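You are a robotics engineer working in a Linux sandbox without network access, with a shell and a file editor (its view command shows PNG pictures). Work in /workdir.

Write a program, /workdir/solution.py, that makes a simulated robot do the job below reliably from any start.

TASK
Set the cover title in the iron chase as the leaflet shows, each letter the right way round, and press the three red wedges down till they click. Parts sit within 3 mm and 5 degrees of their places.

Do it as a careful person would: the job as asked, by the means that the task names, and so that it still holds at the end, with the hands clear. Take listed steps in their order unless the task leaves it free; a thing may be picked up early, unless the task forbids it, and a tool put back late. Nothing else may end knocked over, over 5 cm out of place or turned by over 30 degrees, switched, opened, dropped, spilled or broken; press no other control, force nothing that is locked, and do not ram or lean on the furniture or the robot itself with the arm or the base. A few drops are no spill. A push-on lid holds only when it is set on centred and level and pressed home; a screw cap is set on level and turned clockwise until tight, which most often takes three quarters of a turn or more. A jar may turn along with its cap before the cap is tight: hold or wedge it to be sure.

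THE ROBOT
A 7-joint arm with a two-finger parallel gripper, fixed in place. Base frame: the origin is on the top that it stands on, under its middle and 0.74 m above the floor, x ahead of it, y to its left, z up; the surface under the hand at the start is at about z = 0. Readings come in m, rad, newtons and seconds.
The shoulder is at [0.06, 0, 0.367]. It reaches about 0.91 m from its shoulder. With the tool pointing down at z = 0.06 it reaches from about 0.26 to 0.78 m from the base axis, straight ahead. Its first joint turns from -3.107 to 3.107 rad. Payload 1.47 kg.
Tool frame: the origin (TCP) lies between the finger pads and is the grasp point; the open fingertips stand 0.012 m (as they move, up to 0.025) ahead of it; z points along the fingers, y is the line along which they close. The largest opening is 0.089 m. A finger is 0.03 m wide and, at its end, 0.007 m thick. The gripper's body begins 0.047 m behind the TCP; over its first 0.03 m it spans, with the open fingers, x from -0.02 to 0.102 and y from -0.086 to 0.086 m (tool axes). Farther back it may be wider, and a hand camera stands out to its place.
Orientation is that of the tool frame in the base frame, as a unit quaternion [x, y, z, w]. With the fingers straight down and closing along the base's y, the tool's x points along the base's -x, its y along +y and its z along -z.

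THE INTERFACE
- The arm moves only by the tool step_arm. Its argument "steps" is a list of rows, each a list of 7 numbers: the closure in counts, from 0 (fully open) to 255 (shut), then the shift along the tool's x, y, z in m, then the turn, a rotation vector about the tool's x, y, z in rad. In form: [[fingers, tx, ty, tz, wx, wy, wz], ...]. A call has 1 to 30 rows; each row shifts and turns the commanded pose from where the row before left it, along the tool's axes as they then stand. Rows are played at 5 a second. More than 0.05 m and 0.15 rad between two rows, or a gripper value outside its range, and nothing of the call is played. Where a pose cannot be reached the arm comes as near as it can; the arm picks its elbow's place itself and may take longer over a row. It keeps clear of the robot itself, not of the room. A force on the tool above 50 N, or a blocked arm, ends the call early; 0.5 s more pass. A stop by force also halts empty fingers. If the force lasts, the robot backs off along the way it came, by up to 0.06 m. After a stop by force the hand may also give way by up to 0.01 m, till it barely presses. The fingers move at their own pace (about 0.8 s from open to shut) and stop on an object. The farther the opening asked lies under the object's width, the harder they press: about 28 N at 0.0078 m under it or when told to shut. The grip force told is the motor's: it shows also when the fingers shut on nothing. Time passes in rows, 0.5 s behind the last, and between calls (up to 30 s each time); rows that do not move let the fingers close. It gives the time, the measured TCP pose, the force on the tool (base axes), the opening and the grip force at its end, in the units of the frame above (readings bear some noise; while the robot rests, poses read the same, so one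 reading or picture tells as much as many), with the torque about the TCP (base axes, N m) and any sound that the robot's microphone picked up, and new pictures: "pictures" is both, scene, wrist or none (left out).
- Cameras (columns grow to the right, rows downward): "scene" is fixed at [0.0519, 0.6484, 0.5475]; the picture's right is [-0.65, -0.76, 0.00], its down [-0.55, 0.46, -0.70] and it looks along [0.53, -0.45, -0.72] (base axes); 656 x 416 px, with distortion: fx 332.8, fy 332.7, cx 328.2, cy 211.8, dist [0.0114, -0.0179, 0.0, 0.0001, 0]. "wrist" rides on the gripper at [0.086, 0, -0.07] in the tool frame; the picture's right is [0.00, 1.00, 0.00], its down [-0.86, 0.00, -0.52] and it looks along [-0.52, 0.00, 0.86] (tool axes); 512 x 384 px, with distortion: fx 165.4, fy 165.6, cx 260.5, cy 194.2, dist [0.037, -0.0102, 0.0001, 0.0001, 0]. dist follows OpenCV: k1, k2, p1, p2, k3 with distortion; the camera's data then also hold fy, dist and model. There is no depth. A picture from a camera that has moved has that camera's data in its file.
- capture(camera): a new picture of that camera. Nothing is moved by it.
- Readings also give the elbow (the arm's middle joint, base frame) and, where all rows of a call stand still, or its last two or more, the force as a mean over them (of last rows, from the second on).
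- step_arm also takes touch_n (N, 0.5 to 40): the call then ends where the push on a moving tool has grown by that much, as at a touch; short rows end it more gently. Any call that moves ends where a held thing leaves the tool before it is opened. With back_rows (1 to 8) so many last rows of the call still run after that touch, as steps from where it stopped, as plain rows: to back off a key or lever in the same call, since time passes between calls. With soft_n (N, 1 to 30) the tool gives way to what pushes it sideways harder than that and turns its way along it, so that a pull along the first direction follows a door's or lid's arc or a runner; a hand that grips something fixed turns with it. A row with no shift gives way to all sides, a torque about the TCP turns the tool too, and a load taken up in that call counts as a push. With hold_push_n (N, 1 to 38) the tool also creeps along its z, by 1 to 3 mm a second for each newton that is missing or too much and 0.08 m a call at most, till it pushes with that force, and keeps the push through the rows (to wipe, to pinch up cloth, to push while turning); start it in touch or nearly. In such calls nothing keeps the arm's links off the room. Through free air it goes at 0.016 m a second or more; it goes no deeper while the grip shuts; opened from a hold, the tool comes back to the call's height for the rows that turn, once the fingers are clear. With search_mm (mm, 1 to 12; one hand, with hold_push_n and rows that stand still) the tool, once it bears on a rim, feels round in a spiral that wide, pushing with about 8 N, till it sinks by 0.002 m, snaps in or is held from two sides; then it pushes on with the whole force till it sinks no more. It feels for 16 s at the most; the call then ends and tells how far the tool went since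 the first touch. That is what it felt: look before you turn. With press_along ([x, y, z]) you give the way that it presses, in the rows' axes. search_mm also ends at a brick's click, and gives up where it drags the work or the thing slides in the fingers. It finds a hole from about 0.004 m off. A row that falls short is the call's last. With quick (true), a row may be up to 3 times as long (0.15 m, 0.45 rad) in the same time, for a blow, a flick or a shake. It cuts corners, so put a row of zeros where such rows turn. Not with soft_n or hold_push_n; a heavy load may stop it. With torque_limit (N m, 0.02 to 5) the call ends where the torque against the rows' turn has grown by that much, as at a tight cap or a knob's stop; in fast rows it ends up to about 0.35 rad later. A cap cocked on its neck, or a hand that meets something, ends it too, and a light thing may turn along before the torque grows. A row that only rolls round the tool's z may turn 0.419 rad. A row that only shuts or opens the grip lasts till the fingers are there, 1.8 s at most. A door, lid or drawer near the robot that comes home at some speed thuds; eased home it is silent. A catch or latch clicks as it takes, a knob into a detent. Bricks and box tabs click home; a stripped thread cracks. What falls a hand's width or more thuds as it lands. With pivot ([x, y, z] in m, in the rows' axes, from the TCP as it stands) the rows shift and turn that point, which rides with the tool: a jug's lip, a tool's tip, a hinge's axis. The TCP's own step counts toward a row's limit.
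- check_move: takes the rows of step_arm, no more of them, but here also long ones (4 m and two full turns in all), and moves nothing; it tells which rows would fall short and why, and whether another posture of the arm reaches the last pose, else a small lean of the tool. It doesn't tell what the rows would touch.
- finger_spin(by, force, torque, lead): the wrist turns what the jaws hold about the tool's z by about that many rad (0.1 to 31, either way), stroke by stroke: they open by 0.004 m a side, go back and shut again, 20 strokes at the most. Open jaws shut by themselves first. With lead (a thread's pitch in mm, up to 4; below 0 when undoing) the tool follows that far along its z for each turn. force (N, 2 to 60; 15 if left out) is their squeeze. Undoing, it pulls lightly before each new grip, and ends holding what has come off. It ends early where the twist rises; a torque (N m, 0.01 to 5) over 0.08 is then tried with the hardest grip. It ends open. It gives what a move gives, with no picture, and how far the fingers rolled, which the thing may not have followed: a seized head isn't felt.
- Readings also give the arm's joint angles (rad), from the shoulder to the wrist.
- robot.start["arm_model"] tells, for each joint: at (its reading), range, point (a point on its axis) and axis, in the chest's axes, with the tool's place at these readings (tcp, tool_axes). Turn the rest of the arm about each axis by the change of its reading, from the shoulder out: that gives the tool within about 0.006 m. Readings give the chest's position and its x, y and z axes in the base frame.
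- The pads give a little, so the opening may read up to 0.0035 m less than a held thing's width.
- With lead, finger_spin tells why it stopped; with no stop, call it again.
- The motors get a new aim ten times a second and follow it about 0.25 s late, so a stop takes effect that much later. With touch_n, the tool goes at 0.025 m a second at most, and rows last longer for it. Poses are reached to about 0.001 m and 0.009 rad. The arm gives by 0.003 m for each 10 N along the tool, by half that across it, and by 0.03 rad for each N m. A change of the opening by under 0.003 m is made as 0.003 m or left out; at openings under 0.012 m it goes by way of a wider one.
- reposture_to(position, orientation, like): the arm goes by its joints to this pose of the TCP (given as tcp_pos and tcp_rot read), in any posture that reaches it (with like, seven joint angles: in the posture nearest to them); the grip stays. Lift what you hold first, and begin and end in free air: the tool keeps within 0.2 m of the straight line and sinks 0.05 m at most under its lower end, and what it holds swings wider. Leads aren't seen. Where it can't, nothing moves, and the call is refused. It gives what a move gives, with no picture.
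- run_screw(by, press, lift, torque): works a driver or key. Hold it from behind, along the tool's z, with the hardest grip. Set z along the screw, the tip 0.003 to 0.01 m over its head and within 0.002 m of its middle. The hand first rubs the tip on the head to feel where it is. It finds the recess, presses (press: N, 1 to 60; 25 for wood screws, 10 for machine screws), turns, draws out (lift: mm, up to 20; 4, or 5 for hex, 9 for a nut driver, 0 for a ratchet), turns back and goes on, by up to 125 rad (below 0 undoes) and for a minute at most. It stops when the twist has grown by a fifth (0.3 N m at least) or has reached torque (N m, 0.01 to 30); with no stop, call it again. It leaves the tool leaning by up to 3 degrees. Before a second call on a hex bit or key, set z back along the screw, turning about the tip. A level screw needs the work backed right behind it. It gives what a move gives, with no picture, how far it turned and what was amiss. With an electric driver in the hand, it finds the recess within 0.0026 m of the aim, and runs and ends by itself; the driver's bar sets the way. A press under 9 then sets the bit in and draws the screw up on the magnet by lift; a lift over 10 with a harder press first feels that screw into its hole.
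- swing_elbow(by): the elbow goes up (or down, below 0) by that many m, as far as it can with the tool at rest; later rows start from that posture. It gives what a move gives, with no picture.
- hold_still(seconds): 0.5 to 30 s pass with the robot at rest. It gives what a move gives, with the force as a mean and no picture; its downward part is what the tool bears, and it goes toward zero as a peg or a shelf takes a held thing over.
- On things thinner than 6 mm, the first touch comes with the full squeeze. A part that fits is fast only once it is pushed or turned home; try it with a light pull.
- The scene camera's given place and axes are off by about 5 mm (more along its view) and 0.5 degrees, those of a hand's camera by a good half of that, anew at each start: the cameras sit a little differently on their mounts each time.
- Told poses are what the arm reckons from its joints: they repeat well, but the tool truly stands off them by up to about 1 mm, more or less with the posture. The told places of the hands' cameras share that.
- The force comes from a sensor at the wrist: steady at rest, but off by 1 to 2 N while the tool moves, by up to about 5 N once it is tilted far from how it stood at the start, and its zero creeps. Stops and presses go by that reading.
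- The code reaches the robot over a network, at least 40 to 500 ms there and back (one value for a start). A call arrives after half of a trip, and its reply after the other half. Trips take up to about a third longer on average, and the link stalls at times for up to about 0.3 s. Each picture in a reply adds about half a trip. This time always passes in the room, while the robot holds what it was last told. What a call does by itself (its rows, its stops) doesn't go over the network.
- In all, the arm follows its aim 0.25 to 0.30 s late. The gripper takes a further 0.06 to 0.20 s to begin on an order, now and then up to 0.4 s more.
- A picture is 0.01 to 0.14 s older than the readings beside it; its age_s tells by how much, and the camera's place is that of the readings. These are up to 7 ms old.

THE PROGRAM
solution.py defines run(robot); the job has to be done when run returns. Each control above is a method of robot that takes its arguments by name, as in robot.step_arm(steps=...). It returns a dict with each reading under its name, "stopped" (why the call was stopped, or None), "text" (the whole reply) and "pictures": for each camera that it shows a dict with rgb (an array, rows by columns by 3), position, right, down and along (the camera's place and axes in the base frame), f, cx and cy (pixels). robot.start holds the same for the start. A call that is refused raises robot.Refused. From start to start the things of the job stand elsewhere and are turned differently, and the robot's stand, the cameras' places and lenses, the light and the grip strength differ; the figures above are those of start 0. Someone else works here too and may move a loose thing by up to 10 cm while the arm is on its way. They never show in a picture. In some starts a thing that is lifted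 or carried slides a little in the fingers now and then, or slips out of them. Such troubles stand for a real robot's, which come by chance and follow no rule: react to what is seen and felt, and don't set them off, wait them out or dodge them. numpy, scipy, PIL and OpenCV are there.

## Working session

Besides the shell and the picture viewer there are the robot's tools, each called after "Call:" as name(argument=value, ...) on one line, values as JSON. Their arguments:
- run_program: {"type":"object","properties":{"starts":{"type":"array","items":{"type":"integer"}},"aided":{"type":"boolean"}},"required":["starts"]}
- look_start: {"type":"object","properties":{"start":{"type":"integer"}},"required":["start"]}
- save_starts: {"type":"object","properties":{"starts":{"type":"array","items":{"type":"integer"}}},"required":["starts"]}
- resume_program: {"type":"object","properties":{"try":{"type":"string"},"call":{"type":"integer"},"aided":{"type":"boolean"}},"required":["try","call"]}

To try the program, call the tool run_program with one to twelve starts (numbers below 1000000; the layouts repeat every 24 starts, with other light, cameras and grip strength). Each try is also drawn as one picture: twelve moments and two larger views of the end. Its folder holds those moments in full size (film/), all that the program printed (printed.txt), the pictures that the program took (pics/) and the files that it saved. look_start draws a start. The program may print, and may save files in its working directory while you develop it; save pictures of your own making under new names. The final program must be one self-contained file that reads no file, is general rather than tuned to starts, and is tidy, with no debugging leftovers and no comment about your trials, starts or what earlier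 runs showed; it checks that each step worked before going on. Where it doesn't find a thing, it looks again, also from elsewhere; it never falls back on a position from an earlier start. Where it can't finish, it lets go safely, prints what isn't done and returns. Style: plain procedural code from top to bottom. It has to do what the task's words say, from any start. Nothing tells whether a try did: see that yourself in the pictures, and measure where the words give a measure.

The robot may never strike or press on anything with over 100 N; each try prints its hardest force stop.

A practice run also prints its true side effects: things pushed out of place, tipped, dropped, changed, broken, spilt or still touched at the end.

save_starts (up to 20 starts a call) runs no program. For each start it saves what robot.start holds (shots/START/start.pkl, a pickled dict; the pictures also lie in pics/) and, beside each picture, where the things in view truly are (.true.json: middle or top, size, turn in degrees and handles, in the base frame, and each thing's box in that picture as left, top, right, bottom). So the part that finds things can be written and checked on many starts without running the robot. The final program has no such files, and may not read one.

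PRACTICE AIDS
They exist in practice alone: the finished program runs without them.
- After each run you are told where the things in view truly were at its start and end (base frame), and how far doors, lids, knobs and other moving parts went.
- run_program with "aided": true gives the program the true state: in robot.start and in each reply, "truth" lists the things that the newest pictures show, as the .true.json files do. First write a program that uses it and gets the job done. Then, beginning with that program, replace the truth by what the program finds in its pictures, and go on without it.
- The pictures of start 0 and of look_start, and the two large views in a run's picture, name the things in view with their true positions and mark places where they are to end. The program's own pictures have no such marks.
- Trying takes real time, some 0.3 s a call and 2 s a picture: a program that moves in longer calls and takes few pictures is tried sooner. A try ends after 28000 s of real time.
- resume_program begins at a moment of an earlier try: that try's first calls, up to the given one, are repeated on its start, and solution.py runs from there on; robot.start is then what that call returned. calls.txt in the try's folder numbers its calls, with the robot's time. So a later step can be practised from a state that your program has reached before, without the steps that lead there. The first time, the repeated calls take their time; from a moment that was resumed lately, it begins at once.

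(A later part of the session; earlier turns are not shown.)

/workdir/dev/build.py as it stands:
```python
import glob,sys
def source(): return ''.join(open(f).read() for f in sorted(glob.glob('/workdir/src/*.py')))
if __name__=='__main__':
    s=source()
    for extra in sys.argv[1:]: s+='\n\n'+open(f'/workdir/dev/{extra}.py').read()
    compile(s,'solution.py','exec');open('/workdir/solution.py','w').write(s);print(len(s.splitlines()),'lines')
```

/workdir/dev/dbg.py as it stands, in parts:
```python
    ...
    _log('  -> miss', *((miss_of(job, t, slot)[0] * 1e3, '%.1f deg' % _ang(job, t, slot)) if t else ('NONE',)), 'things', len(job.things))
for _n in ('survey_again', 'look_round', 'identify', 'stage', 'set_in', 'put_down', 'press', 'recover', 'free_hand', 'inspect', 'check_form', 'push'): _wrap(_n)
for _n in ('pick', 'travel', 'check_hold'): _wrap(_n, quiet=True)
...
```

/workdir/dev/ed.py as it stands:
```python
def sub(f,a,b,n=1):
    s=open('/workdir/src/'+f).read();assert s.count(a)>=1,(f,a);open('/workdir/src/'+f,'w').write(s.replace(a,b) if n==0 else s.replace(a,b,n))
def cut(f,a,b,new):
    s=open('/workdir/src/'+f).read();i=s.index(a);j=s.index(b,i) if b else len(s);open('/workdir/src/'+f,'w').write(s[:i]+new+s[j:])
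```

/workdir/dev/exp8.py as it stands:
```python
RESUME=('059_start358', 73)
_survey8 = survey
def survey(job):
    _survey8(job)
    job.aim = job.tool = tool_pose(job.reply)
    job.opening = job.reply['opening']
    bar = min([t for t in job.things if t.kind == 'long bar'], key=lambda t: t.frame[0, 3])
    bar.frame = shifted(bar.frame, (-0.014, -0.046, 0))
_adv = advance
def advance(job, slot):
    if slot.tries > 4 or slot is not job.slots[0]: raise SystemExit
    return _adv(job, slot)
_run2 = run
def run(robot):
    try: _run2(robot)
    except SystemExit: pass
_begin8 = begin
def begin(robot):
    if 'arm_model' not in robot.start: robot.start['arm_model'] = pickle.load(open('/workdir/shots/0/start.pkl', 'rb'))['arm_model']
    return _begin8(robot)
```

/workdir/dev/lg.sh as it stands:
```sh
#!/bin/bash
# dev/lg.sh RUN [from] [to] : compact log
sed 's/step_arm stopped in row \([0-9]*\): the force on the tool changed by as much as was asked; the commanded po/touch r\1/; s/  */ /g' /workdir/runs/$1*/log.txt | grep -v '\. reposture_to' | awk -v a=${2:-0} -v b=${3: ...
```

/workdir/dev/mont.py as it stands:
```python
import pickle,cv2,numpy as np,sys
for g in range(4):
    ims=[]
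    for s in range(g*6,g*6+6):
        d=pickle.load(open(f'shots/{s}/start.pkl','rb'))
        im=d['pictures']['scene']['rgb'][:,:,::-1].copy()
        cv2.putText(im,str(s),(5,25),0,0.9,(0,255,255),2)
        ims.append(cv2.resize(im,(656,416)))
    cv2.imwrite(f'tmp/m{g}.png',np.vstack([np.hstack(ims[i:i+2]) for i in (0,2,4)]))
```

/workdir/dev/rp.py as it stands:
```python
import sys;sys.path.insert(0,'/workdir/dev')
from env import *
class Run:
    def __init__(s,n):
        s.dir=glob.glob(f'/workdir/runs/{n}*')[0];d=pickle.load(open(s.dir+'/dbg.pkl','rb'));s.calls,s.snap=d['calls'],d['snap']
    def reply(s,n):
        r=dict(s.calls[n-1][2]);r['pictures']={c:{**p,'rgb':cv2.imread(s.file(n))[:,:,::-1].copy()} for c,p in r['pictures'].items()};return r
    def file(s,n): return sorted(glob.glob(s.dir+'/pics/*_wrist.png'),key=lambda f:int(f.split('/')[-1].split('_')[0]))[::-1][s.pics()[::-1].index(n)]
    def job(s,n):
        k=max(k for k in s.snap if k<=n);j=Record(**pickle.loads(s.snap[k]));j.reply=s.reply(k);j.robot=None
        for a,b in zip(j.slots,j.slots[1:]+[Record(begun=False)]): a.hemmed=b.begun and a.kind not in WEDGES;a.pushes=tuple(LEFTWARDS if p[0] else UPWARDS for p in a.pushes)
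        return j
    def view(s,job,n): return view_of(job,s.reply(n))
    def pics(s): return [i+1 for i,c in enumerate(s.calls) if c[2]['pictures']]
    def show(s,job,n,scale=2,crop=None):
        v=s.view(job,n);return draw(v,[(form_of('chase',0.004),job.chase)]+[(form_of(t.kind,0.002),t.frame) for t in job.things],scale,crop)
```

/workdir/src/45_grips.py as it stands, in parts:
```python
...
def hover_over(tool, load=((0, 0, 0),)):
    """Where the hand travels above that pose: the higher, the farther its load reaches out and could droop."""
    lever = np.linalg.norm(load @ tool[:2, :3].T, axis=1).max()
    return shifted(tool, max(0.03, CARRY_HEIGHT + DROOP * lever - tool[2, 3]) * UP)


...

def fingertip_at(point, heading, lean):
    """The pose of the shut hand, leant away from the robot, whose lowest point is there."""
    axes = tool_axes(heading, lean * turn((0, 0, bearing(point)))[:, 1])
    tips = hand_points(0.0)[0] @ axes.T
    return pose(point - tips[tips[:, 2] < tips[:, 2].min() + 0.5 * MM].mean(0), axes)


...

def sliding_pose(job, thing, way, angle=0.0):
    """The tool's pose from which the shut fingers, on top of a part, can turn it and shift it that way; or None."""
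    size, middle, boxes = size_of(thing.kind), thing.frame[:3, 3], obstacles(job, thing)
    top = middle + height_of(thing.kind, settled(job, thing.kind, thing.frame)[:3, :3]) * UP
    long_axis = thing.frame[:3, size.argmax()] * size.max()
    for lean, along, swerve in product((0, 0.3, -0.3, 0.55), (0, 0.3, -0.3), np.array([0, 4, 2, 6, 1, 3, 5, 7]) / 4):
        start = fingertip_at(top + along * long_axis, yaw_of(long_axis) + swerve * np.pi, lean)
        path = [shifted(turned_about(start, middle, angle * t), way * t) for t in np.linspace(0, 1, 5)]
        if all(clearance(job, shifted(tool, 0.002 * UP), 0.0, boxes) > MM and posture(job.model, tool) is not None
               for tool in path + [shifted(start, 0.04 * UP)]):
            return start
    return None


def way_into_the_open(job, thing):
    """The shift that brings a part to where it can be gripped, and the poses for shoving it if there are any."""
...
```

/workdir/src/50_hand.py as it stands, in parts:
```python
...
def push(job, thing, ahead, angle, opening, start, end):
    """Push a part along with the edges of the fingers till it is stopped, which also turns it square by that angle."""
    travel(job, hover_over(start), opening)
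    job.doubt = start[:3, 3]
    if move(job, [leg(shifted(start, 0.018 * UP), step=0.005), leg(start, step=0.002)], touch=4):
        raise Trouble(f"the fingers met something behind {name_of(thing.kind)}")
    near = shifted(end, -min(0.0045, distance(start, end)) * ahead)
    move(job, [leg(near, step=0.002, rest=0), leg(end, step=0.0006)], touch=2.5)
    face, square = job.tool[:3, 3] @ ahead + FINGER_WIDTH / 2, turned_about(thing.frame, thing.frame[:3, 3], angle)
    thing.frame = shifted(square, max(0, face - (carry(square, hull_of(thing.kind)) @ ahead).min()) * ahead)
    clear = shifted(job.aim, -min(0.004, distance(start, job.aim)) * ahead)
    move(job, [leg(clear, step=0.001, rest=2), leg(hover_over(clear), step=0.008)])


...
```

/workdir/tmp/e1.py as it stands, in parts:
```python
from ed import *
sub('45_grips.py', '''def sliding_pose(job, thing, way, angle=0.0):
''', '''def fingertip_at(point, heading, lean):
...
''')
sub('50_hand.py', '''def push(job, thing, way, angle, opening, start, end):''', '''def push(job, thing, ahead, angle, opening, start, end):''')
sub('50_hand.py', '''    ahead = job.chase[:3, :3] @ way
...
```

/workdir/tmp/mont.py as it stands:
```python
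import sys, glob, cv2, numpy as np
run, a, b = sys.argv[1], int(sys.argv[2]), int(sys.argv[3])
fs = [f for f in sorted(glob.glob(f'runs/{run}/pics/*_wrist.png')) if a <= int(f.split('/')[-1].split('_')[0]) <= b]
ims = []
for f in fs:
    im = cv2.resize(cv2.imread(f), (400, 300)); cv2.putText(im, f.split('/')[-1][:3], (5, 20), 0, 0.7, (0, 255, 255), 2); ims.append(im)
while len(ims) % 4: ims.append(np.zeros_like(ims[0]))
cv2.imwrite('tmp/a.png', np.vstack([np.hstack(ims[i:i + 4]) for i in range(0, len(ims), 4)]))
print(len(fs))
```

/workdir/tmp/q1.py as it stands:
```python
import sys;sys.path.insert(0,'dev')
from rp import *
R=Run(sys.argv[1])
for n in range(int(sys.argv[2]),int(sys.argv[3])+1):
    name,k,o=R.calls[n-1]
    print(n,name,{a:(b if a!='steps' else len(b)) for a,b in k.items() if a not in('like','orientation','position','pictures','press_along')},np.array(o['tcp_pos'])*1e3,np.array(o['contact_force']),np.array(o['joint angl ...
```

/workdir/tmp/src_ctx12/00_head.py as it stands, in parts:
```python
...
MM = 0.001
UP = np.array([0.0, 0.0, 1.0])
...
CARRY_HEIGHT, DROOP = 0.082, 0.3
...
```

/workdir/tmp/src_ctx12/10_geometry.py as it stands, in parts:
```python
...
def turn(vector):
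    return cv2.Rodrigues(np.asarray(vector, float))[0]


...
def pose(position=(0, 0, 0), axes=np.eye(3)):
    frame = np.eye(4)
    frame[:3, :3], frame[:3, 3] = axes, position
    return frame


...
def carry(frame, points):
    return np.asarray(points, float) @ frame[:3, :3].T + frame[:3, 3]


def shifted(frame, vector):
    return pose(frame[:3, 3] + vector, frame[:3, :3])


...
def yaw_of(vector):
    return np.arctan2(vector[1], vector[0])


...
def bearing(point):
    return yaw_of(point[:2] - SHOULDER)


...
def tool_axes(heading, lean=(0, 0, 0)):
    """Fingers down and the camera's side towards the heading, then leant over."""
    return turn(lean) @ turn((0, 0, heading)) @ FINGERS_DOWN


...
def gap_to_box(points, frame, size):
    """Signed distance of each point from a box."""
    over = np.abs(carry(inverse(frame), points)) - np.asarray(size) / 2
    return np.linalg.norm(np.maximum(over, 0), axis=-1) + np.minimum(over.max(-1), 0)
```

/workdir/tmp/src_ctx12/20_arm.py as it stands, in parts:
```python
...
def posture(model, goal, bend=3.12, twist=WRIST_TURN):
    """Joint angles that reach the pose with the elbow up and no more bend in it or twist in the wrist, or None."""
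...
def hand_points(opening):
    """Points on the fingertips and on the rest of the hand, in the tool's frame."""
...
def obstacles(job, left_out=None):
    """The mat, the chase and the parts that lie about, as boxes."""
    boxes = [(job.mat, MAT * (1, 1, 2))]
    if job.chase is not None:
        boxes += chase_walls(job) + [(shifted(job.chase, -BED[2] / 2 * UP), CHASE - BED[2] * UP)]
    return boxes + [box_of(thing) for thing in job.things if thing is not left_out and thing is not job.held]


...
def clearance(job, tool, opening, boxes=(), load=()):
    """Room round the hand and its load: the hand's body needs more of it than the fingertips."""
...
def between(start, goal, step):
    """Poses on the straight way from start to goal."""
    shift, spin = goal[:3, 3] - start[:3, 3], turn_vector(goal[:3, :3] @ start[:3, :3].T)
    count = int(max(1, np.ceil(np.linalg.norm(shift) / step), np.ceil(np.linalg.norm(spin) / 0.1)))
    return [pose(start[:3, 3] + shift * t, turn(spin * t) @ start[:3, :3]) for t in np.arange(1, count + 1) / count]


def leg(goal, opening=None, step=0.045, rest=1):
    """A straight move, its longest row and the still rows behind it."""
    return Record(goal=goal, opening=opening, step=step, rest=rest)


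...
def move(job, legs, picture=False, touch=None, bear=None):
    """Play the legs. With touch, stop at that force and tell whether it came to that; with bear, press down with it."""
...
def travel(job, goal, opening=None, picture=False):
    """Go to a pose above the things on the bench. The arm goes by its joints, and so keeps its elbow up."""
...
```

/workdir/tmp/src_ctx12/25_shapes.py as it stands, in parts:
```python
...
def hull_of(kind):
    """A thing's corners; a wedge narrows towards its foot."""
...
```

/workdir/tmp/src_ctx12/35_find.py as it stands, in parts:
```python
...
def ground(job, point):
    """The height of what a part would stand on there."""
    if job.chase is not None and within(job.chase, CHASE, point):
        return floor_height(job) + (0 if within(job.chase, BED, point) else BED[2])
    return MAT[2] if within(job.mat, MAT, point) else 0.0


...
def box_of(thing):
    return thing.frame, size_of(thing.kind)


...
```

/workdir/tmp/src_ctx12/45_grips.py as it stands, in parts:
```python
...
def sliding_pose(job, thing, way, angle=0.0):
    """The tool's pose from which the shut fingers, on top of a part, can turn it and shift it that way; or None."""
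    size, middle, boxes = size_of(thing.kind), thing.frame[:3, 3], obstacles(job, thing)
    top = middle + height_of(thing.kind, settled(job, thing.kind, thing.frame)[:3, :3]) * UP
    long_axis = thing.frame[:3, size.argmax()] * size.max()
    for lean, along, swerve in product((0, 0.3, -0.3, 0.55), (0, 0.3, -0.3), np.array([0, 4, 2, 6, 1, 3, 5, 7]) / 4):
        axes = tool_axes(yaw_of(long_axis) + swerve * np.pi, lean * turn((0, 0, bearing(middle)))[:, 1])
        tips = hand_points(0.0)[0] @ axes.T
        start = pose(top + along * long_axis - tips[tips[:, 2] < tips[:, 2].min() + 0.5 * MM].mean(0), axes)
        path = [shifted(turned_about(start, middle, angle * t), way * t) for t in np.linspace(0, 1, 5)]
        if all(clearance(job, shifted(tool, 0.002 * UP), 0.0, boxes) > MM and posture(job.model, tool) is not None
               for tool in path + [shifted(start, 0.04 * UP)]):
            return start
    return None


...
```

```bash
cd /workdir && export OMP_NUM_THREADS=1 OPENBLAS_NUM_THREADS=1 && cat > tmp/q2.py <<'EOF'
import sys;sys.path.insert(0,'dev')
from rp import *
from collections import Counter
R=Run('059_start358');job=R.job(73)
bar=min([t for t in job.things if t.kind=='long bar'],key=lambda t:t.frame[0,3]);f0=bar.frame
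for xy in((.1985,.116),(.186,.057),(.184,.07),(.173,.036),(.165,.06)):
    bar.frame=pose((*xy,f0[2,3]),f0[:3,:3]);t0=time.time()
    try:
        w,p=way_into_the_open(job,bar);print(xy,w*1e3,p and (p[0][:3,3]*1e3,p[0][:3,2],p[0][:3,0]),'%.0fs'%(time.time()-t0))
    except Trouble as e: print(xy,e)
    way=np.array([.04,0,0]);thing=bar;c=Counter()
    ahead, middle, boxes = way / np.linalg.norm(way), thing.frame[:3, 3], obstacles(job, thing)
    corners, across = carry(thing.frame, hull_of(thing.kind)), np.cross(UP, ahead)
    low = np.r_[middle[:2], max(corners[:, 2].min(), ground(job, middle + way)) + 0.004]
    for aside, lean, swerve in product((0, 0.2, -0.2, 0.4, -0.4), (0, 0.3, 0.55, 0.8), (2, 6, 0, 4, 1, 3, 5, 7)):
        start = fingertip_at(low + aside * np.ptp(corners @ across) * across, yaw_of(ahead) + swerve * np.pi / 4, lean)
        while gap_to_box(carry(start, hand_points(0.0)[0]), *box_of(thing)).min() < 0.005: start = shifted(start, -0.002 * ahead)
        end = shifted(start, way + 0.006 * ahead)
        a=clearance(job,start,0,boxes)>.002;b=all(clearance(job,t,0,boxes)>.002 for t in between(start, hover_over(start), 0.02))
        c[(lean,'clr' if not a else 'post' if posture(job.model,start) is None else 'hoverclr' if not b else 'hoverpost' if posture(job.model,hover_over(start)) is None else 'OK')]+=1
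    print('    ',sorted(c.items()))
EOF
python tmp/q2.py
```

```text
(0.1985, 0.116) [ 36.96 -15.31   0.  ] (array([170.12, 187.74,  36.85]), array([-0.36, -0.37, -0.85]), array([ 0.89, -0.42, -0.19])) 2s
     [((0, 'clr'), 39), ((0, 'post'), 1), ((0.3, 'OK'), 3), ((0.3, 'clr'), 35), ((0.3, 'hoverpost'), 1), ((0.3, 'post'), 1), ((0.55, 'OK'), 9), ((0.55, 'clr'), 31), ((0.8, 'OK'), 7), ((0.8, 'clr'), 29), ((0.8, 'post'), 4)]
(0.186, 0.057) [55.43 22.96  0.  ] None 12s
     [((0, 'clr'), 40), ((0.3, 'clr'), 36), ((0.3, 'post'), 4), ((0.55, 'clr'), 35), ((0.55, 'hoverclr'), 5), ((0.8, 'clr'), 31), ((0.8, 'hoverclr'), 9)]
(0.184, 0.07) [55.43 22.96  0.  ] None 12s
     [((0, 'clr'), 40), ((0.3, 'clr'), 38), ((0.3, 'post'), 2), ((0.55, 'clr'), 35), ((0.55, 'hoverclr'), 5), ((0.8, 'clr'), 32), ((0.8, 'hoverclr'), 7), ((0.8, 'post'), 1)]
(0.173, 0.036) [55.43 22.96  0.  ] None 11s
     [((0, 'clr'), 40), ((0.3, 'clr'), 40), ((0.55, 'clr'), 38), ((0.55, 'hoverclr'), 2), ((0.8, 'clr'), 40)]
(0.165, 0.06) [55.43 22.96  0.  ] None 9s
     [((0, 'clr'), 40), ((0.3, 'clr'), 40), ((0.55, 'clr'), 40), ((0.8, 'clr'), 40)]
```

```bash
cd /workdir && export OMP_NUM_THREADS=1 OPENBLAS_NUM_THREADS=1 && cat > tmp/e2.py <<'EOF'
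from ed import *
cut('45_grips.py', 'def fingertip_at', 'def sliding_pose', '''def fingertip_at(point, axes):
    """The pose with those axes in which the shut hand has its lowest point there."""
    tips = hand_points(0.0)[0] @ axes.T
    return pose(point - tips[tips[:, 2] < tips[:, 2].min() + 0.5 * MM].mean(0), axes)


def drawn_back(tool, height=CARRY_HEIGHT):
    """The pose drawn back along the fingers to that height."""
    return shifted(tool, tool[:3, 2] / tool[2, 2] * (height - tool[2, 3]))


def shoving_poses(job, thing, way):
    """The tool's poses from and to which the shut fingers, behind a part, can shove it that way; or None."""
    ahead, middle, boxes = way / np.linalg.norm(way), thing.frame[:3, 3], obstacles(job, thing)
    corners, across = carry(thing.frame, hull_of(thing.kind)), np.cross(UP, ahead)
    low = np.r_[middle[:2], max(corners[:, 2].min(), ground(job, middle + way)) + 0.004]
    for aside, lean, swerve in product((0, 0.2, -0.2, 0.4, -0.4), (0, 0.3, 0.5, 0.7), (2, 6, 0, 4, 1, 3, 5, 7)):
        start = fingertip_at(low + aside * np.ptp(corners @ across) * across,
                             tool_axes(yaw_of(ahead) + swerve * np.pi / 4, lean * across))
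        while gap_to_box(carry(start, np.concatenate(hand_points(0.0))), *box_of(thing)).min() < 0.006:
            start = shifted(start, -0.002 * ahead)
        end = shifted(start, way + 0.006 * ahead)
        path = [start] + between(start, drawn_back(start), 0.02) + between(start, end, 0.015) + [drawn_back(end)]
        if all(clearance(job, tool, 0.0, boxes) > 2 * MM for tool in path) \\
                and all(posture(job.model, tool) is not None for tool in path):
            return start, end
    return None


''')
sub('45_grips.py', '''        start = fingertip_at(top + along * long_axis, yaw_of(long_axis) + swerve * np.pi, lean)
''', '''        axes = tool_axes(yaw_of(long_axis) + swerve * np.pi, lean * turn((0, 0, bearing(middle)))[:, 1])
        start = fingertip_at(top + along * long_axis, axes)
''')
sub('50_hand.py', '''    travel(job, hover_over(start), opening)
    job.doubt = start[:3, 3]
    if move(job, [leg(shifted(start, 0.018 * UP), step=0.005), leg(start, step=0.002)], touch=4):''', '''    travel(job, drawn_back(start), opening)
    job.doubt = start[:3, 3]
    if move(job, [leg(drawn_back(start, start[2, 3] + 0.018), step=0.005), leg(start, step=0.002)], touch=4):''')
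sub('50_hand.py', '''leg(hover_over(clear), step=0.008)])''', '''leg(drawn_back(clear), step=0.008)])''')
EOF
PYTHONPATH=dev python tmp/e2.py && python dev/build.py; cat > tmp/q2.py <<'EOF'
import sys;sys.path.insert(0,'dev')
from rp import *
from collections import Counter
R=Run('059_start358');job=R.job(73)
bar=min([t for t in job.things if t.kind=='long bar'],key=lambda t:t.frame[0,3]);f0=bar.frame
for xy in((.1985,.116),(.186,.057),(.184,.07),(.173,.036),(.165,.06)):
    bar.frame=pose((*xy,f0[2,3]),f0[:3,:3]);t0=time.time()
    try:
        w,p=way_into_the_open(job,bar);print(xy,w*1e3,p and (p[0][:3,3]*1e3,p[0][:3,2],p[0][:3,0],posture(job.model,p[0])),'%.0fs'%(time.time()-t0))
    except Trouble as e: print(xy,e)
    way=np.array([.04,0,0]);thing=bar;c=Counter()
    ahead, middle, boxes = way / np.linalg.norm(way), thing.frame[:3, 3], obstacles(job, thing)
    corners, across = carry(thing.frame, hull_of(thing.kind)), np.cross(UP, ahead)
    low = np.r_[middle[:2], max(corners[:, 2].min(), ground(job, middle + way)) + 0.004]
    for aside, lean, swerve in product((0, 0.2, -0.2, 0.4, -0.4), (0, 0.3, 0.5, 0.7), (2, 6, 0, 4, 1, 3, 5, 7)):
        start = fingertip_at(low + aside * np.ptp(corners @ across) * across, tool_axes(yaw_of(ahead) + swerve * np.pi / 4, lean*across))
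        while gap_to_box(carry(start, np.concatenate(hand_points(0.0))), *box_of(thing)).min() < 0.006: start = shifted(start, -0.002 * ahead)
        end = shifted(start, way + 0.006 * ahead)
        a=clearance(job,start,0,boxes)>.002;b=all(clearance(job,t,0,boxes)>.002 for t in between(start, drawn_back(start), 0.02))
        c[(lean,'clr' if not a else 'post' if posture(job.model,start) is None else 'hoverclr' if not b else 'hoverpost' if posture(job.model,drawn_back(start)) is None else 'OK')]+=1
    print('    ',sorted(c.items()))
EOF
python tmp/q2.py
```

```text
2226 lines
(0.1985, 0.116) [ 36.96 -15.31   0.  ] (array([171.14, 127.33,  38.34]), array([-0.44,  0.18, -0.88]), array([ 0.81, -0.34, -0.48]), array([ 0.61,  0.27, -0.  ,  2.9 ,  1.05,  0.48, -0.05])) 2s
     [((0, 'clr'), 40), ((0.3, 'OK'), 3), ((0.3, 'clr'), 35), ((0.3, 'post'), 2), ((0.5, 'OK'), 12), ((0.5, 'clr'), 26), ((0.5, 'post'), 2), ((0.7, 'OK'), 20), ((0.7, 'clr'), 15), ((0.7, 'post'), 5)]
(0.186, 0.057) [40.  0.  0.] (array([160.39,  57.  ,  38.34]), array([-0.48,  0.  , -0.88]), array([ 0.88,  0.  , -0.48]), array([ 0.4 ,  0.24, -0.  ,  3.  ,  0.48,  0.41, -0.09])) 1s
     [((0, 'clr'), 40), ((0.3, 'clr'), 35), ((0.3, 'post'), 5), ((0.5, 'OK'), 5), ((0.5, 'clr'), 35), ((0.7, 'clr'), 39), ((0.7, 'post'), 1)]
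(0.184, 0.07) [40.  0.  0.] (array([158.39,  70.  ,  38.34]), array([-0.48,  0.  , -0.88]), array([ 0.88,  0.  , -0.48]), array([ 0.47,  0.24, -0.  ,  2.99,  0.56,  0.43, -0.09])) 1s
     [((0, 'clr'), 40), ((0.3, 'clr'), 36), ((0.3, 'post'), 4), ((0.5, 'OK'), 5), ((0.5, 'clr'), 35), ((0.7, 'clr'), 38), ((0.7, 'post'), 2)]
(0.173, 0.036) [60.  0.  0.] (array([151.39, -15.67,  38.34]), array([-0.48,  0.  , -0.88]), array([ 0.88,  0.  , -0.48]), array([-0.14,  0.22, -0.  ,  3.06, -0.19,  0.36,  0.05])) 2s
     [((0, 'clr'), 40), ((0.3, 'clr'), 40), ((0.5, 'OK'), 1), ((0.5, 'clr'), 39), ((0.7, 'clr'), 40)]
(0.165, 0.06) [55.43 22.96  0.  ] None 8s
     [((0, 'clr'), 40), ((0.3, 'clr'), 40), ((0.5, 'clr'), 40), ((0.7, 'clr'), 40)]
```

```bash
cd /workdir && sed -i 's/slot.tries > 4/slot.tries > 7/' dev/exp8.py && python - <<'EOF'
s=open('/workdir/dev/dbg.py').read()
s=s.replace("'check_form', 'push')","'check_form', 'push', 'bring_into_the_open')")
open('/workdir/dev/dbg.py','w').write(s)
EOF
python dev/build.py dbg exp8
```

```text
2342 lines
```

Call:
resume_program(try="058_start358", call=93)

```text
start 358: the program ran to its end; ended at 366 s after 62 calls; force stops 0; side effects: none; picture: runs/061_start358/film.png
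truly, at the start (base frame, m): iron chase middle [0.239, 0.342, 0.014], turned -11.0 degrees; letter n block middle [0.297, 0.5, 0.018], turned -11.0 degrees; letter e block middle [0.168, 0.69, 0.018], turned 105.0 degrees; letter d block middle [0.436, 0.215, 0.018], turned -18.0 degrees; letter r block middle [0.438, 0.713, 0.018], turned 130.0 degrees; letter a block middle [0.219, 0.699, 0.018], turned -99.0 degrees; letter g block middle [0.267, 0.549, 0.018], turned -81.0 degrees; flower block middle [0.464, 0.398, 0.018], turned -109.0 degrees; letter y block middle [0.149, 0.561, 0.016], turned -28.0 degrees; letter r block middle [0.431, 0.524, 0.018], turned 174.0 degrees; letter a block middle [0.271, 0.711, 0.018], turned 78.0 degrees; letter i block middle [0.135, 0.613, 0.006], turned 167.0 degrees; letter d block middle [0.355, 0.545, 0.018], turned -24.0 degrees; flower block middle [0.232, 0.205, 0.018], turned -161.0 degrees; long bar middle [0.34, 0.06, 0.015], turned -54.0 degrees; long bar middle [0.198, 0.116, 0.015], turned 93.0 degrees
truly, at the end (base frame, m): iron chase middle [0.239, 0.342, 0.014], turned -11.0 degrees; letter n block middle [0.297, 0.5, 0.018], turned -11.0 degrees; letter e block middle [0.168, 0.69, 0.018], turned 105.0 degrees; letter d block middle [0.436, 0.215, 0.018], turned -18.0 degrees; letter r block middle [0.438, 0.713, 0.018], turned 130.0 degrees; letter a block middle [0.219, 0.699, 0.018], turned -99.0 degrees; letter g block middle [0.267, 0.549, 0.018], turned -81.0 degrees; flower block middle [0.464, 0.398, 0.018], turned -109.0 degrees; letter y block middle [0.149, 0.561, 0.016], turned -27.0 degrees; letter r block middle [0.431, 0.524, 0.018], turned 174.0 degrees; letter a block middle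 [0.271, 0.711, 0.018], turned 78.0 degrees; letter i block middle [0.135, 0.613, 0.006], turned 167.0 degrees; letter d block middle [0.355, 0.545, 0.018], turned -24.0 degrees; flower block middle [0.232, 0.205, 0.018], turned -161.0 degrees; long bar middle [0.34, 0.06, 0.015], turned -54.0 degrees; long bar middle [0.232, 0.395, 0.018], turned -11.0 degrees
Looking again: there is no way to grip the long bar.
Looking again: there is no way to grip the long bar.
cpu 8 mem 168 real 130 s, sim 366 s, troubles 2
```

```bash
cd /workdir && bash dev/lg.sh 061_start358 0 45 | cut -c1-150; python dev/build.py >/dev/null; python tmp/q1.py 061_start358 7 14 | cut -c1-210; python tmp/mont.py 061_start358 0 999
```

```text
 0 205.3 advance <long bar>
 0 205.3 inspect [long bar [184.8 70.3 14.8] m0.76 r0.00]
 2 208.9 refresh [13.0 2.1 0.4] [ 8.4 -2.5 0.6]
 2 208.9 stage [long bar [187.5 57.4 15.2] up[0.0 0.1 1.0] m0.76 r0.00] <long bar>
 2 208.9 TROUBLE in pick : there is no way to grip the long bar
 2 208.9 recover
 2 208.9 free_hand
 3 208.9 . hold_still [0.68, 0.01, 0.06, 2.87, 0.11, 0.5, 2.54]
 3 211.2 advance <long bar>
 3 211.2 inspect [long bar [187.5 57.4 15.2] up[0.0 0.1 1.0] m0.76 r0.00]
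 7 221.1 refresh [ 0.1 -0.0 -0.3] [ 1.3 0.7 -0.1]
 7 221.1 stage [long bar [187.6 57.3 14.9] up[0.0 0.2 1.0] m0.76 r0.00] <long bar>
 7 221.1 TROUBLE in pick : there is no way to grip the long bar
 7 221.1 recover
 7 221.1 free_hand
 8 221.1 . hold_still [0.33, -0.02, -0.13, 2.89, -0.12, 0.52, -2.5]
 8 223.4 advance <long bar>
 8 223.4 inspect [long bar [187.6 57.3 14.9] up[0.0 0.2 1.0] m0.76 r0.00]
 12 227.8 refresh [-0.2 -0.2 -0.9] [ 1.2 0.3 -0.4]
 12 227.8 bring_into_the_open [long bar [187.5 57.4 14.0] up[0.0 0.2 1.0] m0.76 r0.00]
 12 227.8 push [long bar [187.5 57.4 14.0] up[0.0 0.2 1.0] m0.76 r0.00]
 17 250.5 look_round
 23 265.9 advance <long bar>
 23 265.9 inspect [long bar [230.4 75.2 14.0] up[0.0 0.2 1.0] m0.76 r0.00]
 27 272.0 refresh [ 11.8 -22.8 5.1] [-10.6 3.0 16.6]
 27 272.0 stage [long bar [207.6 62.3 15.0] m0.76 r0.00] <long bar>
 30 277.4 refresh [ 0.2 -0.4 -0.2] [ 0.0 0.0 -0.3]
 34 290.3 took: opening 14.7 width 15.0 q [ 0.0 -0.1 -0.1 3.0 0.8 0.7 0.4]
 34 290.3 put_down
 36 294.7 in hand [-0.4 -0.1 0.9] [-0.4 -0.3 -0.3]
 37 294.7 ! touch r28 [ 0.2 -0.5 0.6]
 37 301.0 lowered: off [-0.2 0.5 -0.2] [-0.1 0.3 0.1] q [0.5 0.6 0.1 2.1 0.8 0.6 0.7]
 40 306.7 advance <long bar>
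 40 306.7 inspect [long bar [410.1 305.8 15.0] m0.76 r0.00]
 42 310.5 refresh [ 0.8 0.5 -0.0] [ 0.0 -0.0 -0.5]
 42 310.5 set_in [long bar [411.0 305.5 15.0] m0.76 r0.00] <long bar>
 45 317.9 refresh [0.5 0.0 0.0] [-0.0 0.0 -0.0]
7 step_arm {'steps': 1} [285.   37.9  94.6] [-0.4  0.2 -0.2] [ 0.33 -0.02 -0.13  2.89 -0.12  0.52 -2.5 ] z [-0.22 -0.1  -0.97] x [-0.92  0.34  0.18] 
8 hold_still {'seconds': 0.5} [285.   37.9  94.6] [-0.4  0.  -0.1] [ 0.33 -0.02 -0.13  2.89 -0.12  0.52 -2.5 ] z [-0.22 -0.1  -0.97] x [-0.92  0.34  0.18] 
9 reposture_to {} [206.4  73.6  85.3] [-0.7 -0.5  0.2] [ 0.45  0.05  0.    2.88  0.02  0.71 -2.37] z [-0.44 -0.2  -0.88] x [-0.86  0.36  0.35] 
10 step_arm {'steps': 1} [206.   73.2  85.7] [-0.5 -0.5 -0.1] [ 0.45  0.05  0.    2.88  0.02  0.71 -2.38] z [-0.44 -0.2  -0.88] x [-0.86  0.37  0.35] 
11 reposture_to {} [285.5  36.8  93.8] [-0.4 -0.4  0.3] [ 0.31 -0.01 -0.12  2.88 -0.12  0.52 -2.5 ] z [-0.23 -0.1  -0.97] x [-0.92  0.34  0.18] 
12 step_arm {'steps': 1} [285.1  37.2  93.7] [-0.3 -0.4  0.2] [ 0.31 -0.02 -0.12  2.88 -0.13  0.52 -2.5 ] z [-0.23 -0.1  -0.97] x [-0.92  0.34  0.18] 
13 step_arm {'steps': 2} [285.1  37.2  93.6] [-0.2 -0.3  0.1] [ 0.31 -0.01 -0.12  2.88 -0.13  0.52 -2.5 ] z [-0.23 -0.1  -0.97] x [-0.92  0.34  0.18] 
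14 reposture_to {} [186.3   7.7  81.9] [-0.6 -0.4  0.2] [ 0.24 -0.02 -0.06  3.01 -0.17  0.65  0.73] z [-0.44 -0.18 -0.88] x [ 0.84 -0.41 -0.34] 
17
```

View /workdir/runs/061_start358/film.png

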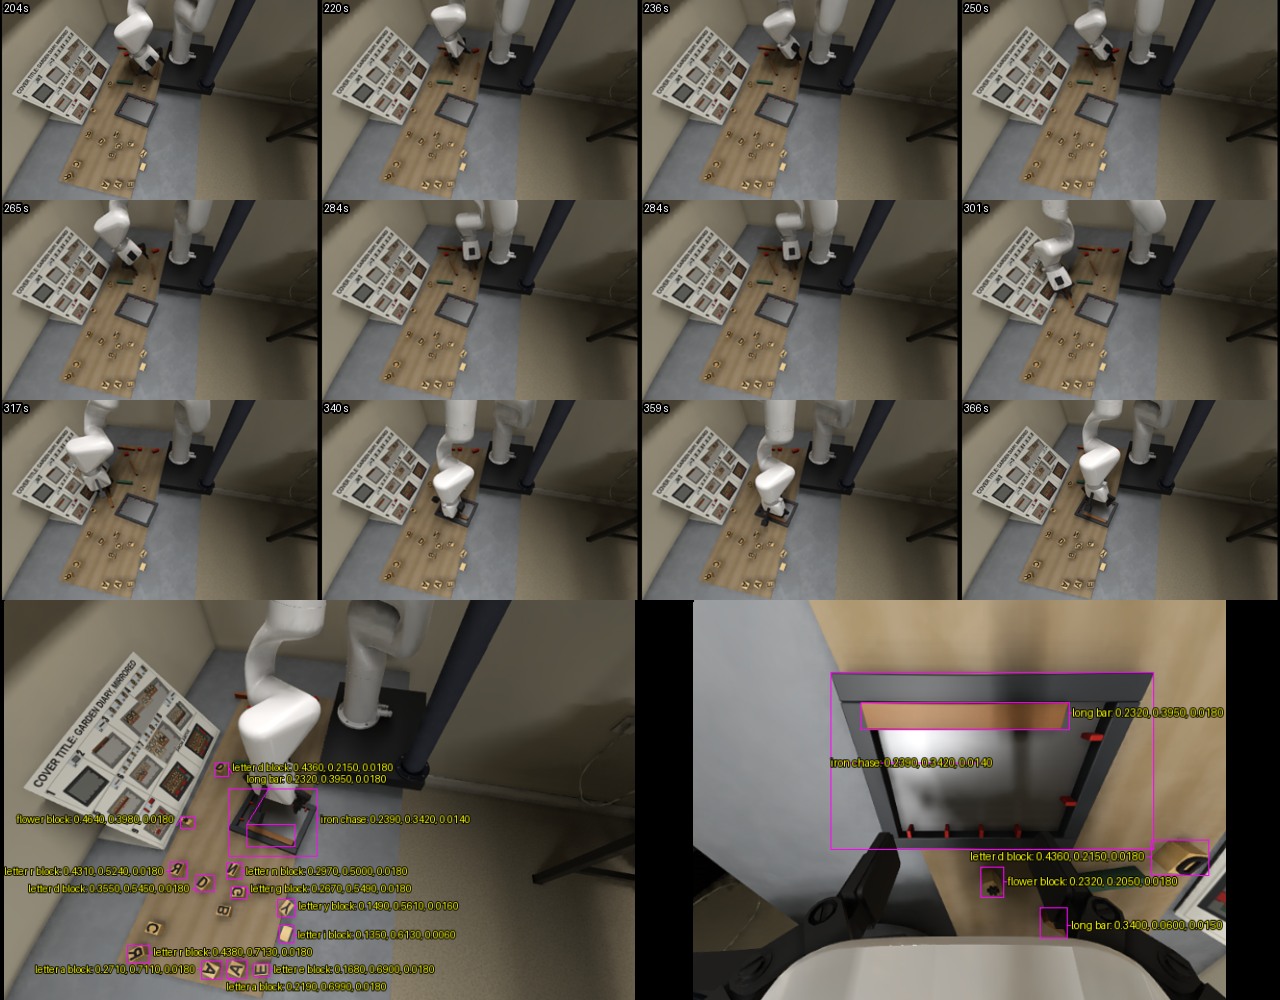

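```bash
cd /workdir && cat > dev/shove.py <<'EOF'
_adv = advance
_rng = np.random.default_rng(int(time.time() * 1e3) % 100000)
def advance(job, slot):
    if slot.tries == 1 and _rng.random() < 0.35: job.misses = 2
    return _adv(job, slot)
EOF
python dev/build.py dbg shove
```

```text
2327 lines
```

Call:
run_program(starts=[382,376,370,374,380,371])

```text
start 382: the program ran to its end; ended at 1679 s after 727 calls; force stops 0; side effects: none; picture: runs/062_start382/film.png
truly, at the start (base frame, m): iron chase middle [0.239, 0.342, 0.014], turned -11.0 degrees; letter n block middle [0.297, 0.5, 0.018], turned -11.0 degrees; letter e block middle [0.168, 0.69, 0.018], turned 105.0 degrees; letter d block middle [0.436, 0.215, 0.018], turned -18.0 degrees; letter r block middle [0.438, 0.713, 0.018], turned 130.0 degrees; letter a block middle [0.219, 0.699, 0.018], turned -99.0 degrees; letter g block middle [0.267, 0.549, 0.018], turned -81.0 degrees; flower block middle [0.464, 0.398, 0.018], turned -109.0 degrees; letter y block middle [0.149, 0.561, 0.016], turned -28.0 degrees; letter r block middle [0.431, 0.524, 0.018], turned 174.0 degrees; letter a block middle [0.271, 0.711, 0.018], turned 78.0 degrees; letter i block middle [0.135, 0.613, 0.006], turned 167.0 degrees; letter d block middle [0.355, 0.545, 0.018], turned -24.0 degrees; flower block middle [0.232, 0.205, 0.018], turned -161.0 degrees; long bar middle [0.34, 0.06, 0.015], turned -54.0 degrees; long bar middle [0.198, 0.116, 0.015], turned 93.0 degrees
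truly, at the end (base frame, m): iron chase middle [0.239, 0.342, 0.014], turned -10.0 degrees; letter n block middle [0.174, 0.383, 0.021], turned -10.0 degrees; letter e block middle [0.194, 0.38, 0.021], turned -10.0 degrees; letter d block middle [0.259, 0.329, 0.021], turned -10.0 degrees; letter r block middle [0.203, 0.339, 0.021], turned -10.0 degrees; letter a block middle [0.257, 0.368, 0.021], turned -10.0 degrees; letter g block middle [0.28, 0.364, 0.021], turned -10.0 degrees; flower block middle [0.277, 0.326, 0.021], turned 170.0 degrees; letter y block middle [0.182, 0.343, 0.021], turned -10.0 degrees; letter r block middle [0.235, 0.372, 0.021], turned -10.0 degrees; letter a block middle [0.226, 0.335, 0.021], turned -10.0 degrees; letter i block middle [0.243, 0.332, 0.021], turned -10.0 degrees; letter d block middle [0.214, 0.376, 0.021], turned -10.0 degrees; flower block middle [0.164, 0.347, 0.021], turned 170.0 degrees; long bar middle [0.216, 0.314, 0.018], turned -10.0 degrees; long bar middle [0.231, 0.396, 0.018], turned -10.0 degrees
Looking again: there is no way to grip the long bar.
Looking again: there is no way to grip the long bar.
Looking again: the fingers met something behind a flower block.
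Looking again: the letter R does not show in its place.
Looking again: the letter A does not show in its place.
The title is set and the wedges have clicked.
cpu 83 mem 341 real 2113 s, sim 1679 s, troubles 5

start 376: the program ran to its end; ended at 2387 s after 1036 calls; force stops 0; side effects: none; picture: runs/062_start376/film.png
truly, at the start (base frame, m): iron chase middle [0.383, 0.057, 0.014], turned -87.0 degrees; letter n block middle [0.205, 0.116, 0.018], turned 106.0 degrees; letter e block middle [0.369, 0.289, 0.018], turned 142.0 degrees; letter d block middle [0.052, 0.302, 0.018], turned 114.0 degrees; letter r block middle [0.261, 0.255, 0.018], turned 30.0 degrees; letter a block middle [0.18, 0.335, 0.018], turned 156.0 degrees; letter g block middle [0.234, 0.381, 0.018], turned -122.0 degrees; flower block middle [0.144, 0.427, 0.018], turned -165.0 degrees; letter y block middle [0.223, 0.489, 0.012], turned 57.0 degrees; letter r block middle [0.163, 0.139, 0.018], turned -73.0 degrees; letter a block middle [0.067, 0.395, 0.018], turned 60.0 degrees; letter i block middle [0.173, 0.047, 0.018], turned -12.0 degrees; letter d block middle [0.231, 0.292, 0.018], turned -139.0 degrees; flower block middle [0.19, -0.001, 0.007], turned -40.0 degrees; long bar middle [0.535, -0.035, 0.015], turned -137.0 degrees; long bar middle [0.487, -0.148, 0.015], turned -27.0 degrees
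truly, at the end (base frame, m): iron chase middle [0.383, 0.058, 0.014], turned -87.0 degrees; letter n block middle [0.408, 0.131, 0.021], turned 93.0 degrees; letter e block middle [0.409, 0.111, 0.021], turned -87.0 degrees; letter d block middle [0.375, 0.036, 0.021], turned -87.0 degrees; letter r block middle [0.372, 0.092, 0.021], turned -87.0 degrees; letter a block middle [0.413, 0.046, 0.021], turned -87.0 degrees; letter g block middle [0.414, 0.024, 0.021], turned -87.0 degrees; flower block middle [0.37, 0.132, 0.021], turned -87.0 degrees; letter y block middle [0.371, 0.114, 0.021], turned -87.0 degrees; letter r block middle [0.411, 0.069, 0.021], turned -87.0 degrees; letter a block middle [0.373, 0.07, 0.021], turned -87.0 degrees; letter i block middle [0.374, 0.052, 0.021], turned -87.0 degrees; letter d block middle [0.41, 0.09, 0.021], turned -87.0 degrees; flower block middle [0.376, 0.018, 0.021], turned 93.0 degrees; long bar middle [0.433, 0.078, 0.018], turned -87.0 degrees; long bar middle [0.351, 0.074, 0.018], turned -87.0 degrees
Looking again: the letter D is not where it was.
Looking again: the thin strip is not in the grip as it should be.
Looking again: there is no way to grip the thin strip.
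Looking again: the held thing left the tool; the commanded pose is now the measured one.
The title is set and the wedges have clicked.
cpu 169 mem 362 real 2840 s, sim 2387 s, troubles 4

start 370: the program ran to its end; ended at 1562 s after 664 calls; force stops 0; side effects: none; picture: runs/062_start370/film.png
truly, at the start (base frame, m): iron chase middle [0.291, 0.257, 0.014], turned -90.0 degrees; letter n block middle [0.441, 0.255, 0.018], turned 87.0 degrees; letter e block middle [0.155, 0.524, 0.018], turned -59.0 degrees; letter d block middle [0.468, 0.626, 0.018], turned -107.0 degrees; letter r block middle [0.333, 0.486, 0.018], turned -15.0 degrees; letter a block middle [0.402, 0.35, 0.018], turned -78.0 degrees; letter g block middle [0.447, 0.506, 0.018], turned -71.0 degrees; flower block middle [0.251, 0.124, 0.018], turned -141.0 degrees; letter y block middle [0.2, 0.394, 0.018], turned 46.0 degrees; letter r block middle [0.207, 0.687, 0.018], turned 151.0 degrees; letter a block middle [0.347, 0.387, 0.018], turned -139.0 degrees; letter i block middle [0.294, 0.684, 0.018], turned -51.0 degrees; letter d block middle [0.394, 0.3, 0.018], turned -174.0 degrees; flower block middle [0.331, 0.526, 0.018], turned -81.0 degrees; long bar middle [0.368, 0.068, 0.015], turned -141.0 degrees; long bar middle [0.196, -0.057, 0.015], turned -96.0 degrees
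truly, at the end (base frame, m): iron chase middle [0.292, 0.258, 0.014], turned -90.0 degrees; letter n block middle [0.32, 0.33, 0.021], turned 90.0 degrees; letter e block middle [0.32, 0.309, 0.021], turned -90.0 degrees; letter d block middle [0.282, 0.236, 0.021], turned -90.0 degrees; letter r block middle [0.321, 0.267, 0.021], turned -90.0 degrees; letter a block middle [0.321, 0.245, 0.021], turned -90.0 degrees; letter g block middle [0.321, 0.222, 0.021], turned -90.0 degrees; flower block middle [0.282, 0.333, 0.021], turned -90.0 degrees; letter y block middle [0.282, 0.314, 0.021], turned -90.0 degrees; letter r block middle [0.282, 0.292, 0.021], turned -90.0 degrees; letter a block middle [0.282, 0.27, 0.021], turned -90.0 degrees; letter i block middle [0.282, 0.253, 0.021], turned -90.0 degrees; letter d block middle [0.32, 0.289, 0.021], turned -90.0 degrees; flower block middle [0.282, 0.218, 0.021], turned -90.0 degrees; long bar middle [0.343, 0.275, 0.018], turned -90.0 degrees; long bar middle [0.26, 0.275, 0.018], turned 90.0 degrees
Looking again: the long bar is not where it was.
The title is set and the wedges have clicked.
cpu 58 mem 332 real 1972 s, sim 1562 s, troubles 1

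start 374: the program ran to its end; ended at 1797 s after 705 calls; force stops 0; side effects: none; picture: runs/062_start374/film.png
truly, at the start (base frame, m): iron chase middle [0.288, 0.299, 0.014], turned -4.0 degrees; letter n block middle [0.341, 0.476, 0.018], turned -58.0 degrees; letter e block middle [0.407, 0.168, 0.018], turned -124.0 degrees; letter d block middle [0.144, 0.384, 0.015], turned 46.0 degrees; letter r block middle [0.345, 0.715, 0.018], turned -118.0 degrees; letter a block middle [0.17, 0.711, 0.018], turned 154.0 degrees; letter g block middle [0.32, 0.649, 0.018], turned 179.0 degrees; flower block middle [0.428, 0.365, 0.018], turned 70.0 degrees; letter y block middle [0.282, 0.705, 0.018], turned -26.0 degrees; letter r block middle [0.161, 0.477, 0.018], turned -12.0 degrees; letter a block middle [0.279, 0.503, 0.018], turned -84.0 degrees; letter i block middle [0.418, 0.31, 0.018], turned -24.0 degrees; letter d block middle [0.216, 0.42, 0.018], turned -42.0 degrees; flower block middle [0.183, 0.651, 0.018], turned 61.0 degrees; long bar middle [0.453, -0.005, 0.015], turned -24.0 degrees; long bar middle [0.341, 0.067, 0.015], turned 89.0 degrees
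truly, at the end (base frame, m): iron chase middle [0.289, 0.299, 0.014], turned -3.0 degrees; letter n block middle [0.219, 0.332, 0.021], turned 177.0 degrees; letter e block middle [0.239, 0.331, 0.021], turned -3.0 degrees; letter d block middle [0.31, 0.289, 0.021], turned -3.0 degrees; letter r block middle [0.253, 0.292, 0.021], turned -3.0 degrees; letter a block middle [0.276, 0.291, 0.021], turned -3.0 degrees; letter g block middle [0.326, 0.326, 0.021], turned -3.0 degrees; flower block middle [0.213, 0.294, 0.021], turned -3.0 degrees; letter y block middle [0.231, 0.293, 0.021], turned -3.0 degrees; letter r block middle [0.281, 0.329, 0.021], turned -3.0 degrees; letter a block middle [0.303, 0.327, 0.021], turned -3.0 degrees; letter i block middle [0.293, 0.29, 0.021], turned -3.0 degrees; letter d block middle [0.259, 0.33, 0.021], turned -3.0 degrees; flower block middle [0.328, 0.288, 0.021], turned -3.0 degrees; long bar middle [0.269, 0.268, 0.018], turned -4.0 degrees; long bar middle [0.274, 0.351, 0.018], turned -3.0 degrees
Looking again: the letter R does not show in its place.
The title is set and the wedges have clicked.
cpu 69 mem 331 real 2215 s, sim 1796 s, troubles 1

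start 380: the program ran to its end; ended at 1771 s after 686 calls; force stops 0; side effects: none; picture: runs/062_start380/film.png
truly, at the start (base frame, m): iron chase middle [0.3, 0.29, 0.014], turned -90.0 degrees; letter n block middle [0.156, 0.626, 0.018], turned 69.0 degrees; letter e block middle [0.168, 0.327, 0.018], turned 18.0 degrees; letter d block middle [0.412, 0.456, 0.018], turned -175.0 degrees; letter r block middle [0.344, 0.511, 0.018], turned -12.0 degrees; letter a block middle [0.459, 0.291, 0.018], turned -69.0 degrees; letter g block middle [0.33, 0.629, 0.018], turned -173.0 degrees; flower block middle [0.431, 0.203, 0.018], turned -116.0 degrees; letter y block middle [0.415, 0.597, 0.018], turned 62.0 degrees; letter r block middle [0.278, 0.471, 0.018], turned 62.0 degrees; letter a block middle [0.145, 0.438, 0.015], turned 121.0 degrees; letter i block middle [0.43, 0.403, 0.018], turned 127.0 degrees; letter d block middle [0.139, 0.526, 0.012], turned -5.0 degrees; flower block middle [0.197, 0.443, 0.018], turned -111.0 degrees; long bar middle [0.386, -0.024, 0.015], turned 172.0 degrees; long bar middle [0.31, 0.07, 0.015], turned -92.0 degrees
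truly, at the end (base frame, m): iron chase middle [0.301, 0.291, 0.014], turned -90.0 degrees; letter n block middle [0.329, 0.362, 0.021], turned 90.0 degrees; letter e block middle [0.329, 0.342, 0.021], turned -90.0 degrees; letter d block middle [0.329, 0.322, 0.021], turned -90.0 degrees; letter r block middle [0.291, 0.325, 0.021], turned -90.0 degrees; letter a block middle [0.329, 0.278, 0.021], turned -90.0 degrees; letter g block middle [0.329, 0.255, 0.021], turned -90.0 degrees; flower block middle [0.291, 0.365, 0.021], turned -90.0 degrees; letter y block middle [0.291, 0.347, 0.021], turned -90.0 degrees; letter r block middle [0.329, 0.3, 0.021], turned -90.0 degrees; letter a block middle [0.291, 0.303, 0.021], turned -90.0 degrees; letter i block middle [0.291, 0.285, 0.021], turned 90.0 degrees; letter d block middle [0.291, 0.269, 0.021], turned -90.0 degrees; flower block middle [0.291, 0.251, 0.021], turned -90.0 degrees; long bar middle [0.269, 0.308, 0.018], turned -90.0 degrees; long bar middle [0.352, 0.308, 0.018], turned -90.0 degrees
The title is set and the wedges have clicked.
cpu 58 mem 335 real 2197 s, sim 1771 s, troubles 0

start 371: the program ran to its end; ended at 1713 s after 709 calls; force stops 0; side effects: none; picture: runs/062_start371/film.png
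truly, at the start (base frame, m): iron chase middle [0.291, 0.205, 0.014], turned -91.0 degrees; letter n block middle [0.405, 0.396, 0.018], turned 108.0 degrees; letter e block middle [0.401, 0.225, 0.018], turned 174.0 degrees; letter d block middle [0.263, 0.358, 0.018], turned 87.0 degrees; letter r block middle [0.455, 0.526, 0.018], turned 154.0 degrees; letter a block middle [0.42, 0.446, 0.018], turned -174.0 degrees; letter g block middle [0.146, 0.458, 0.017], turned -150.0 degrees; flower block middle [0.292, 0.555, 0.018], turned -21.0 degrees; letter y block middle [0.333, 0.634, 0.018], turned -55.0 degrees; letter r block middle [0.481, 0.58, 0.018], turned -94.0 degrees; letter a block middle [0.347, 0.586, 0.018], turned 86.0 degrees; letter i block middle [0.219, 0.631, 0.018], turned -96.0 degrees; letter d block middle [0.26, 0.449, 0.018], turned -149.0 degrees; flower block middle [0.489, 0.425, 0.016], turned 100.0 degrees; long bar middle [0.436, -0.118, 0.015], turned 28.0 degrees; long bar middle [0.297, -0.015, 0.015], turned -93.0 degrees
truly, at the end (base frame, m): iron chase middle [0.292, 0.205, 0.014], turned -91.0 degrees; letter n block middle [0.322, 0.277, 0.021], turned 89.0 degrees; letter e block middle [0.322, 0.257, 0.021], turned -91.0 degrees; letter d block middle [0.321, 0.236, 0.021], turned -91.0 degrees; letter r block middle [0.321, 0.214, 0.021], turned -91.0 degrees; letter a block middle [0.321, 0.192, 0.021], turned -91.0 degrees; letter g block middle [0.32, 0.169, 0.021], turned -91.0 degrees; flower block middle [0.282, 0.166, 0.021], turned 89.0 degrees; letter y block middle [0.284, 0.262, 0.021], turned -91.0 degrees; letter r block middle [0.283, 0.24, 0.021], turned -91.0 degrees; letter a block middle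 [0.283, 0.218, 0.021], turned -91.0 degrees; letter i block middle [0.283, 0.2, 0.021], turned -91.0 degrees; letter d block middle [0.282, 0.184, 0.021], turned -91.0 degrees; flower block middle [0.284, 0.28, 0.021], turned 89.0 degrees; long bar middle [0.261, 0.223, 0.018], turned 89.0 degrees; long bar middle [0.344, 0.222, 0.018], turned 89.0 degrees
Looking again: the fingers met something behind a flower block.
The title is set and the wedges have clicked.
cpu 69 mem 335 real 2171 s, sim 1713 s, troubles 1
```

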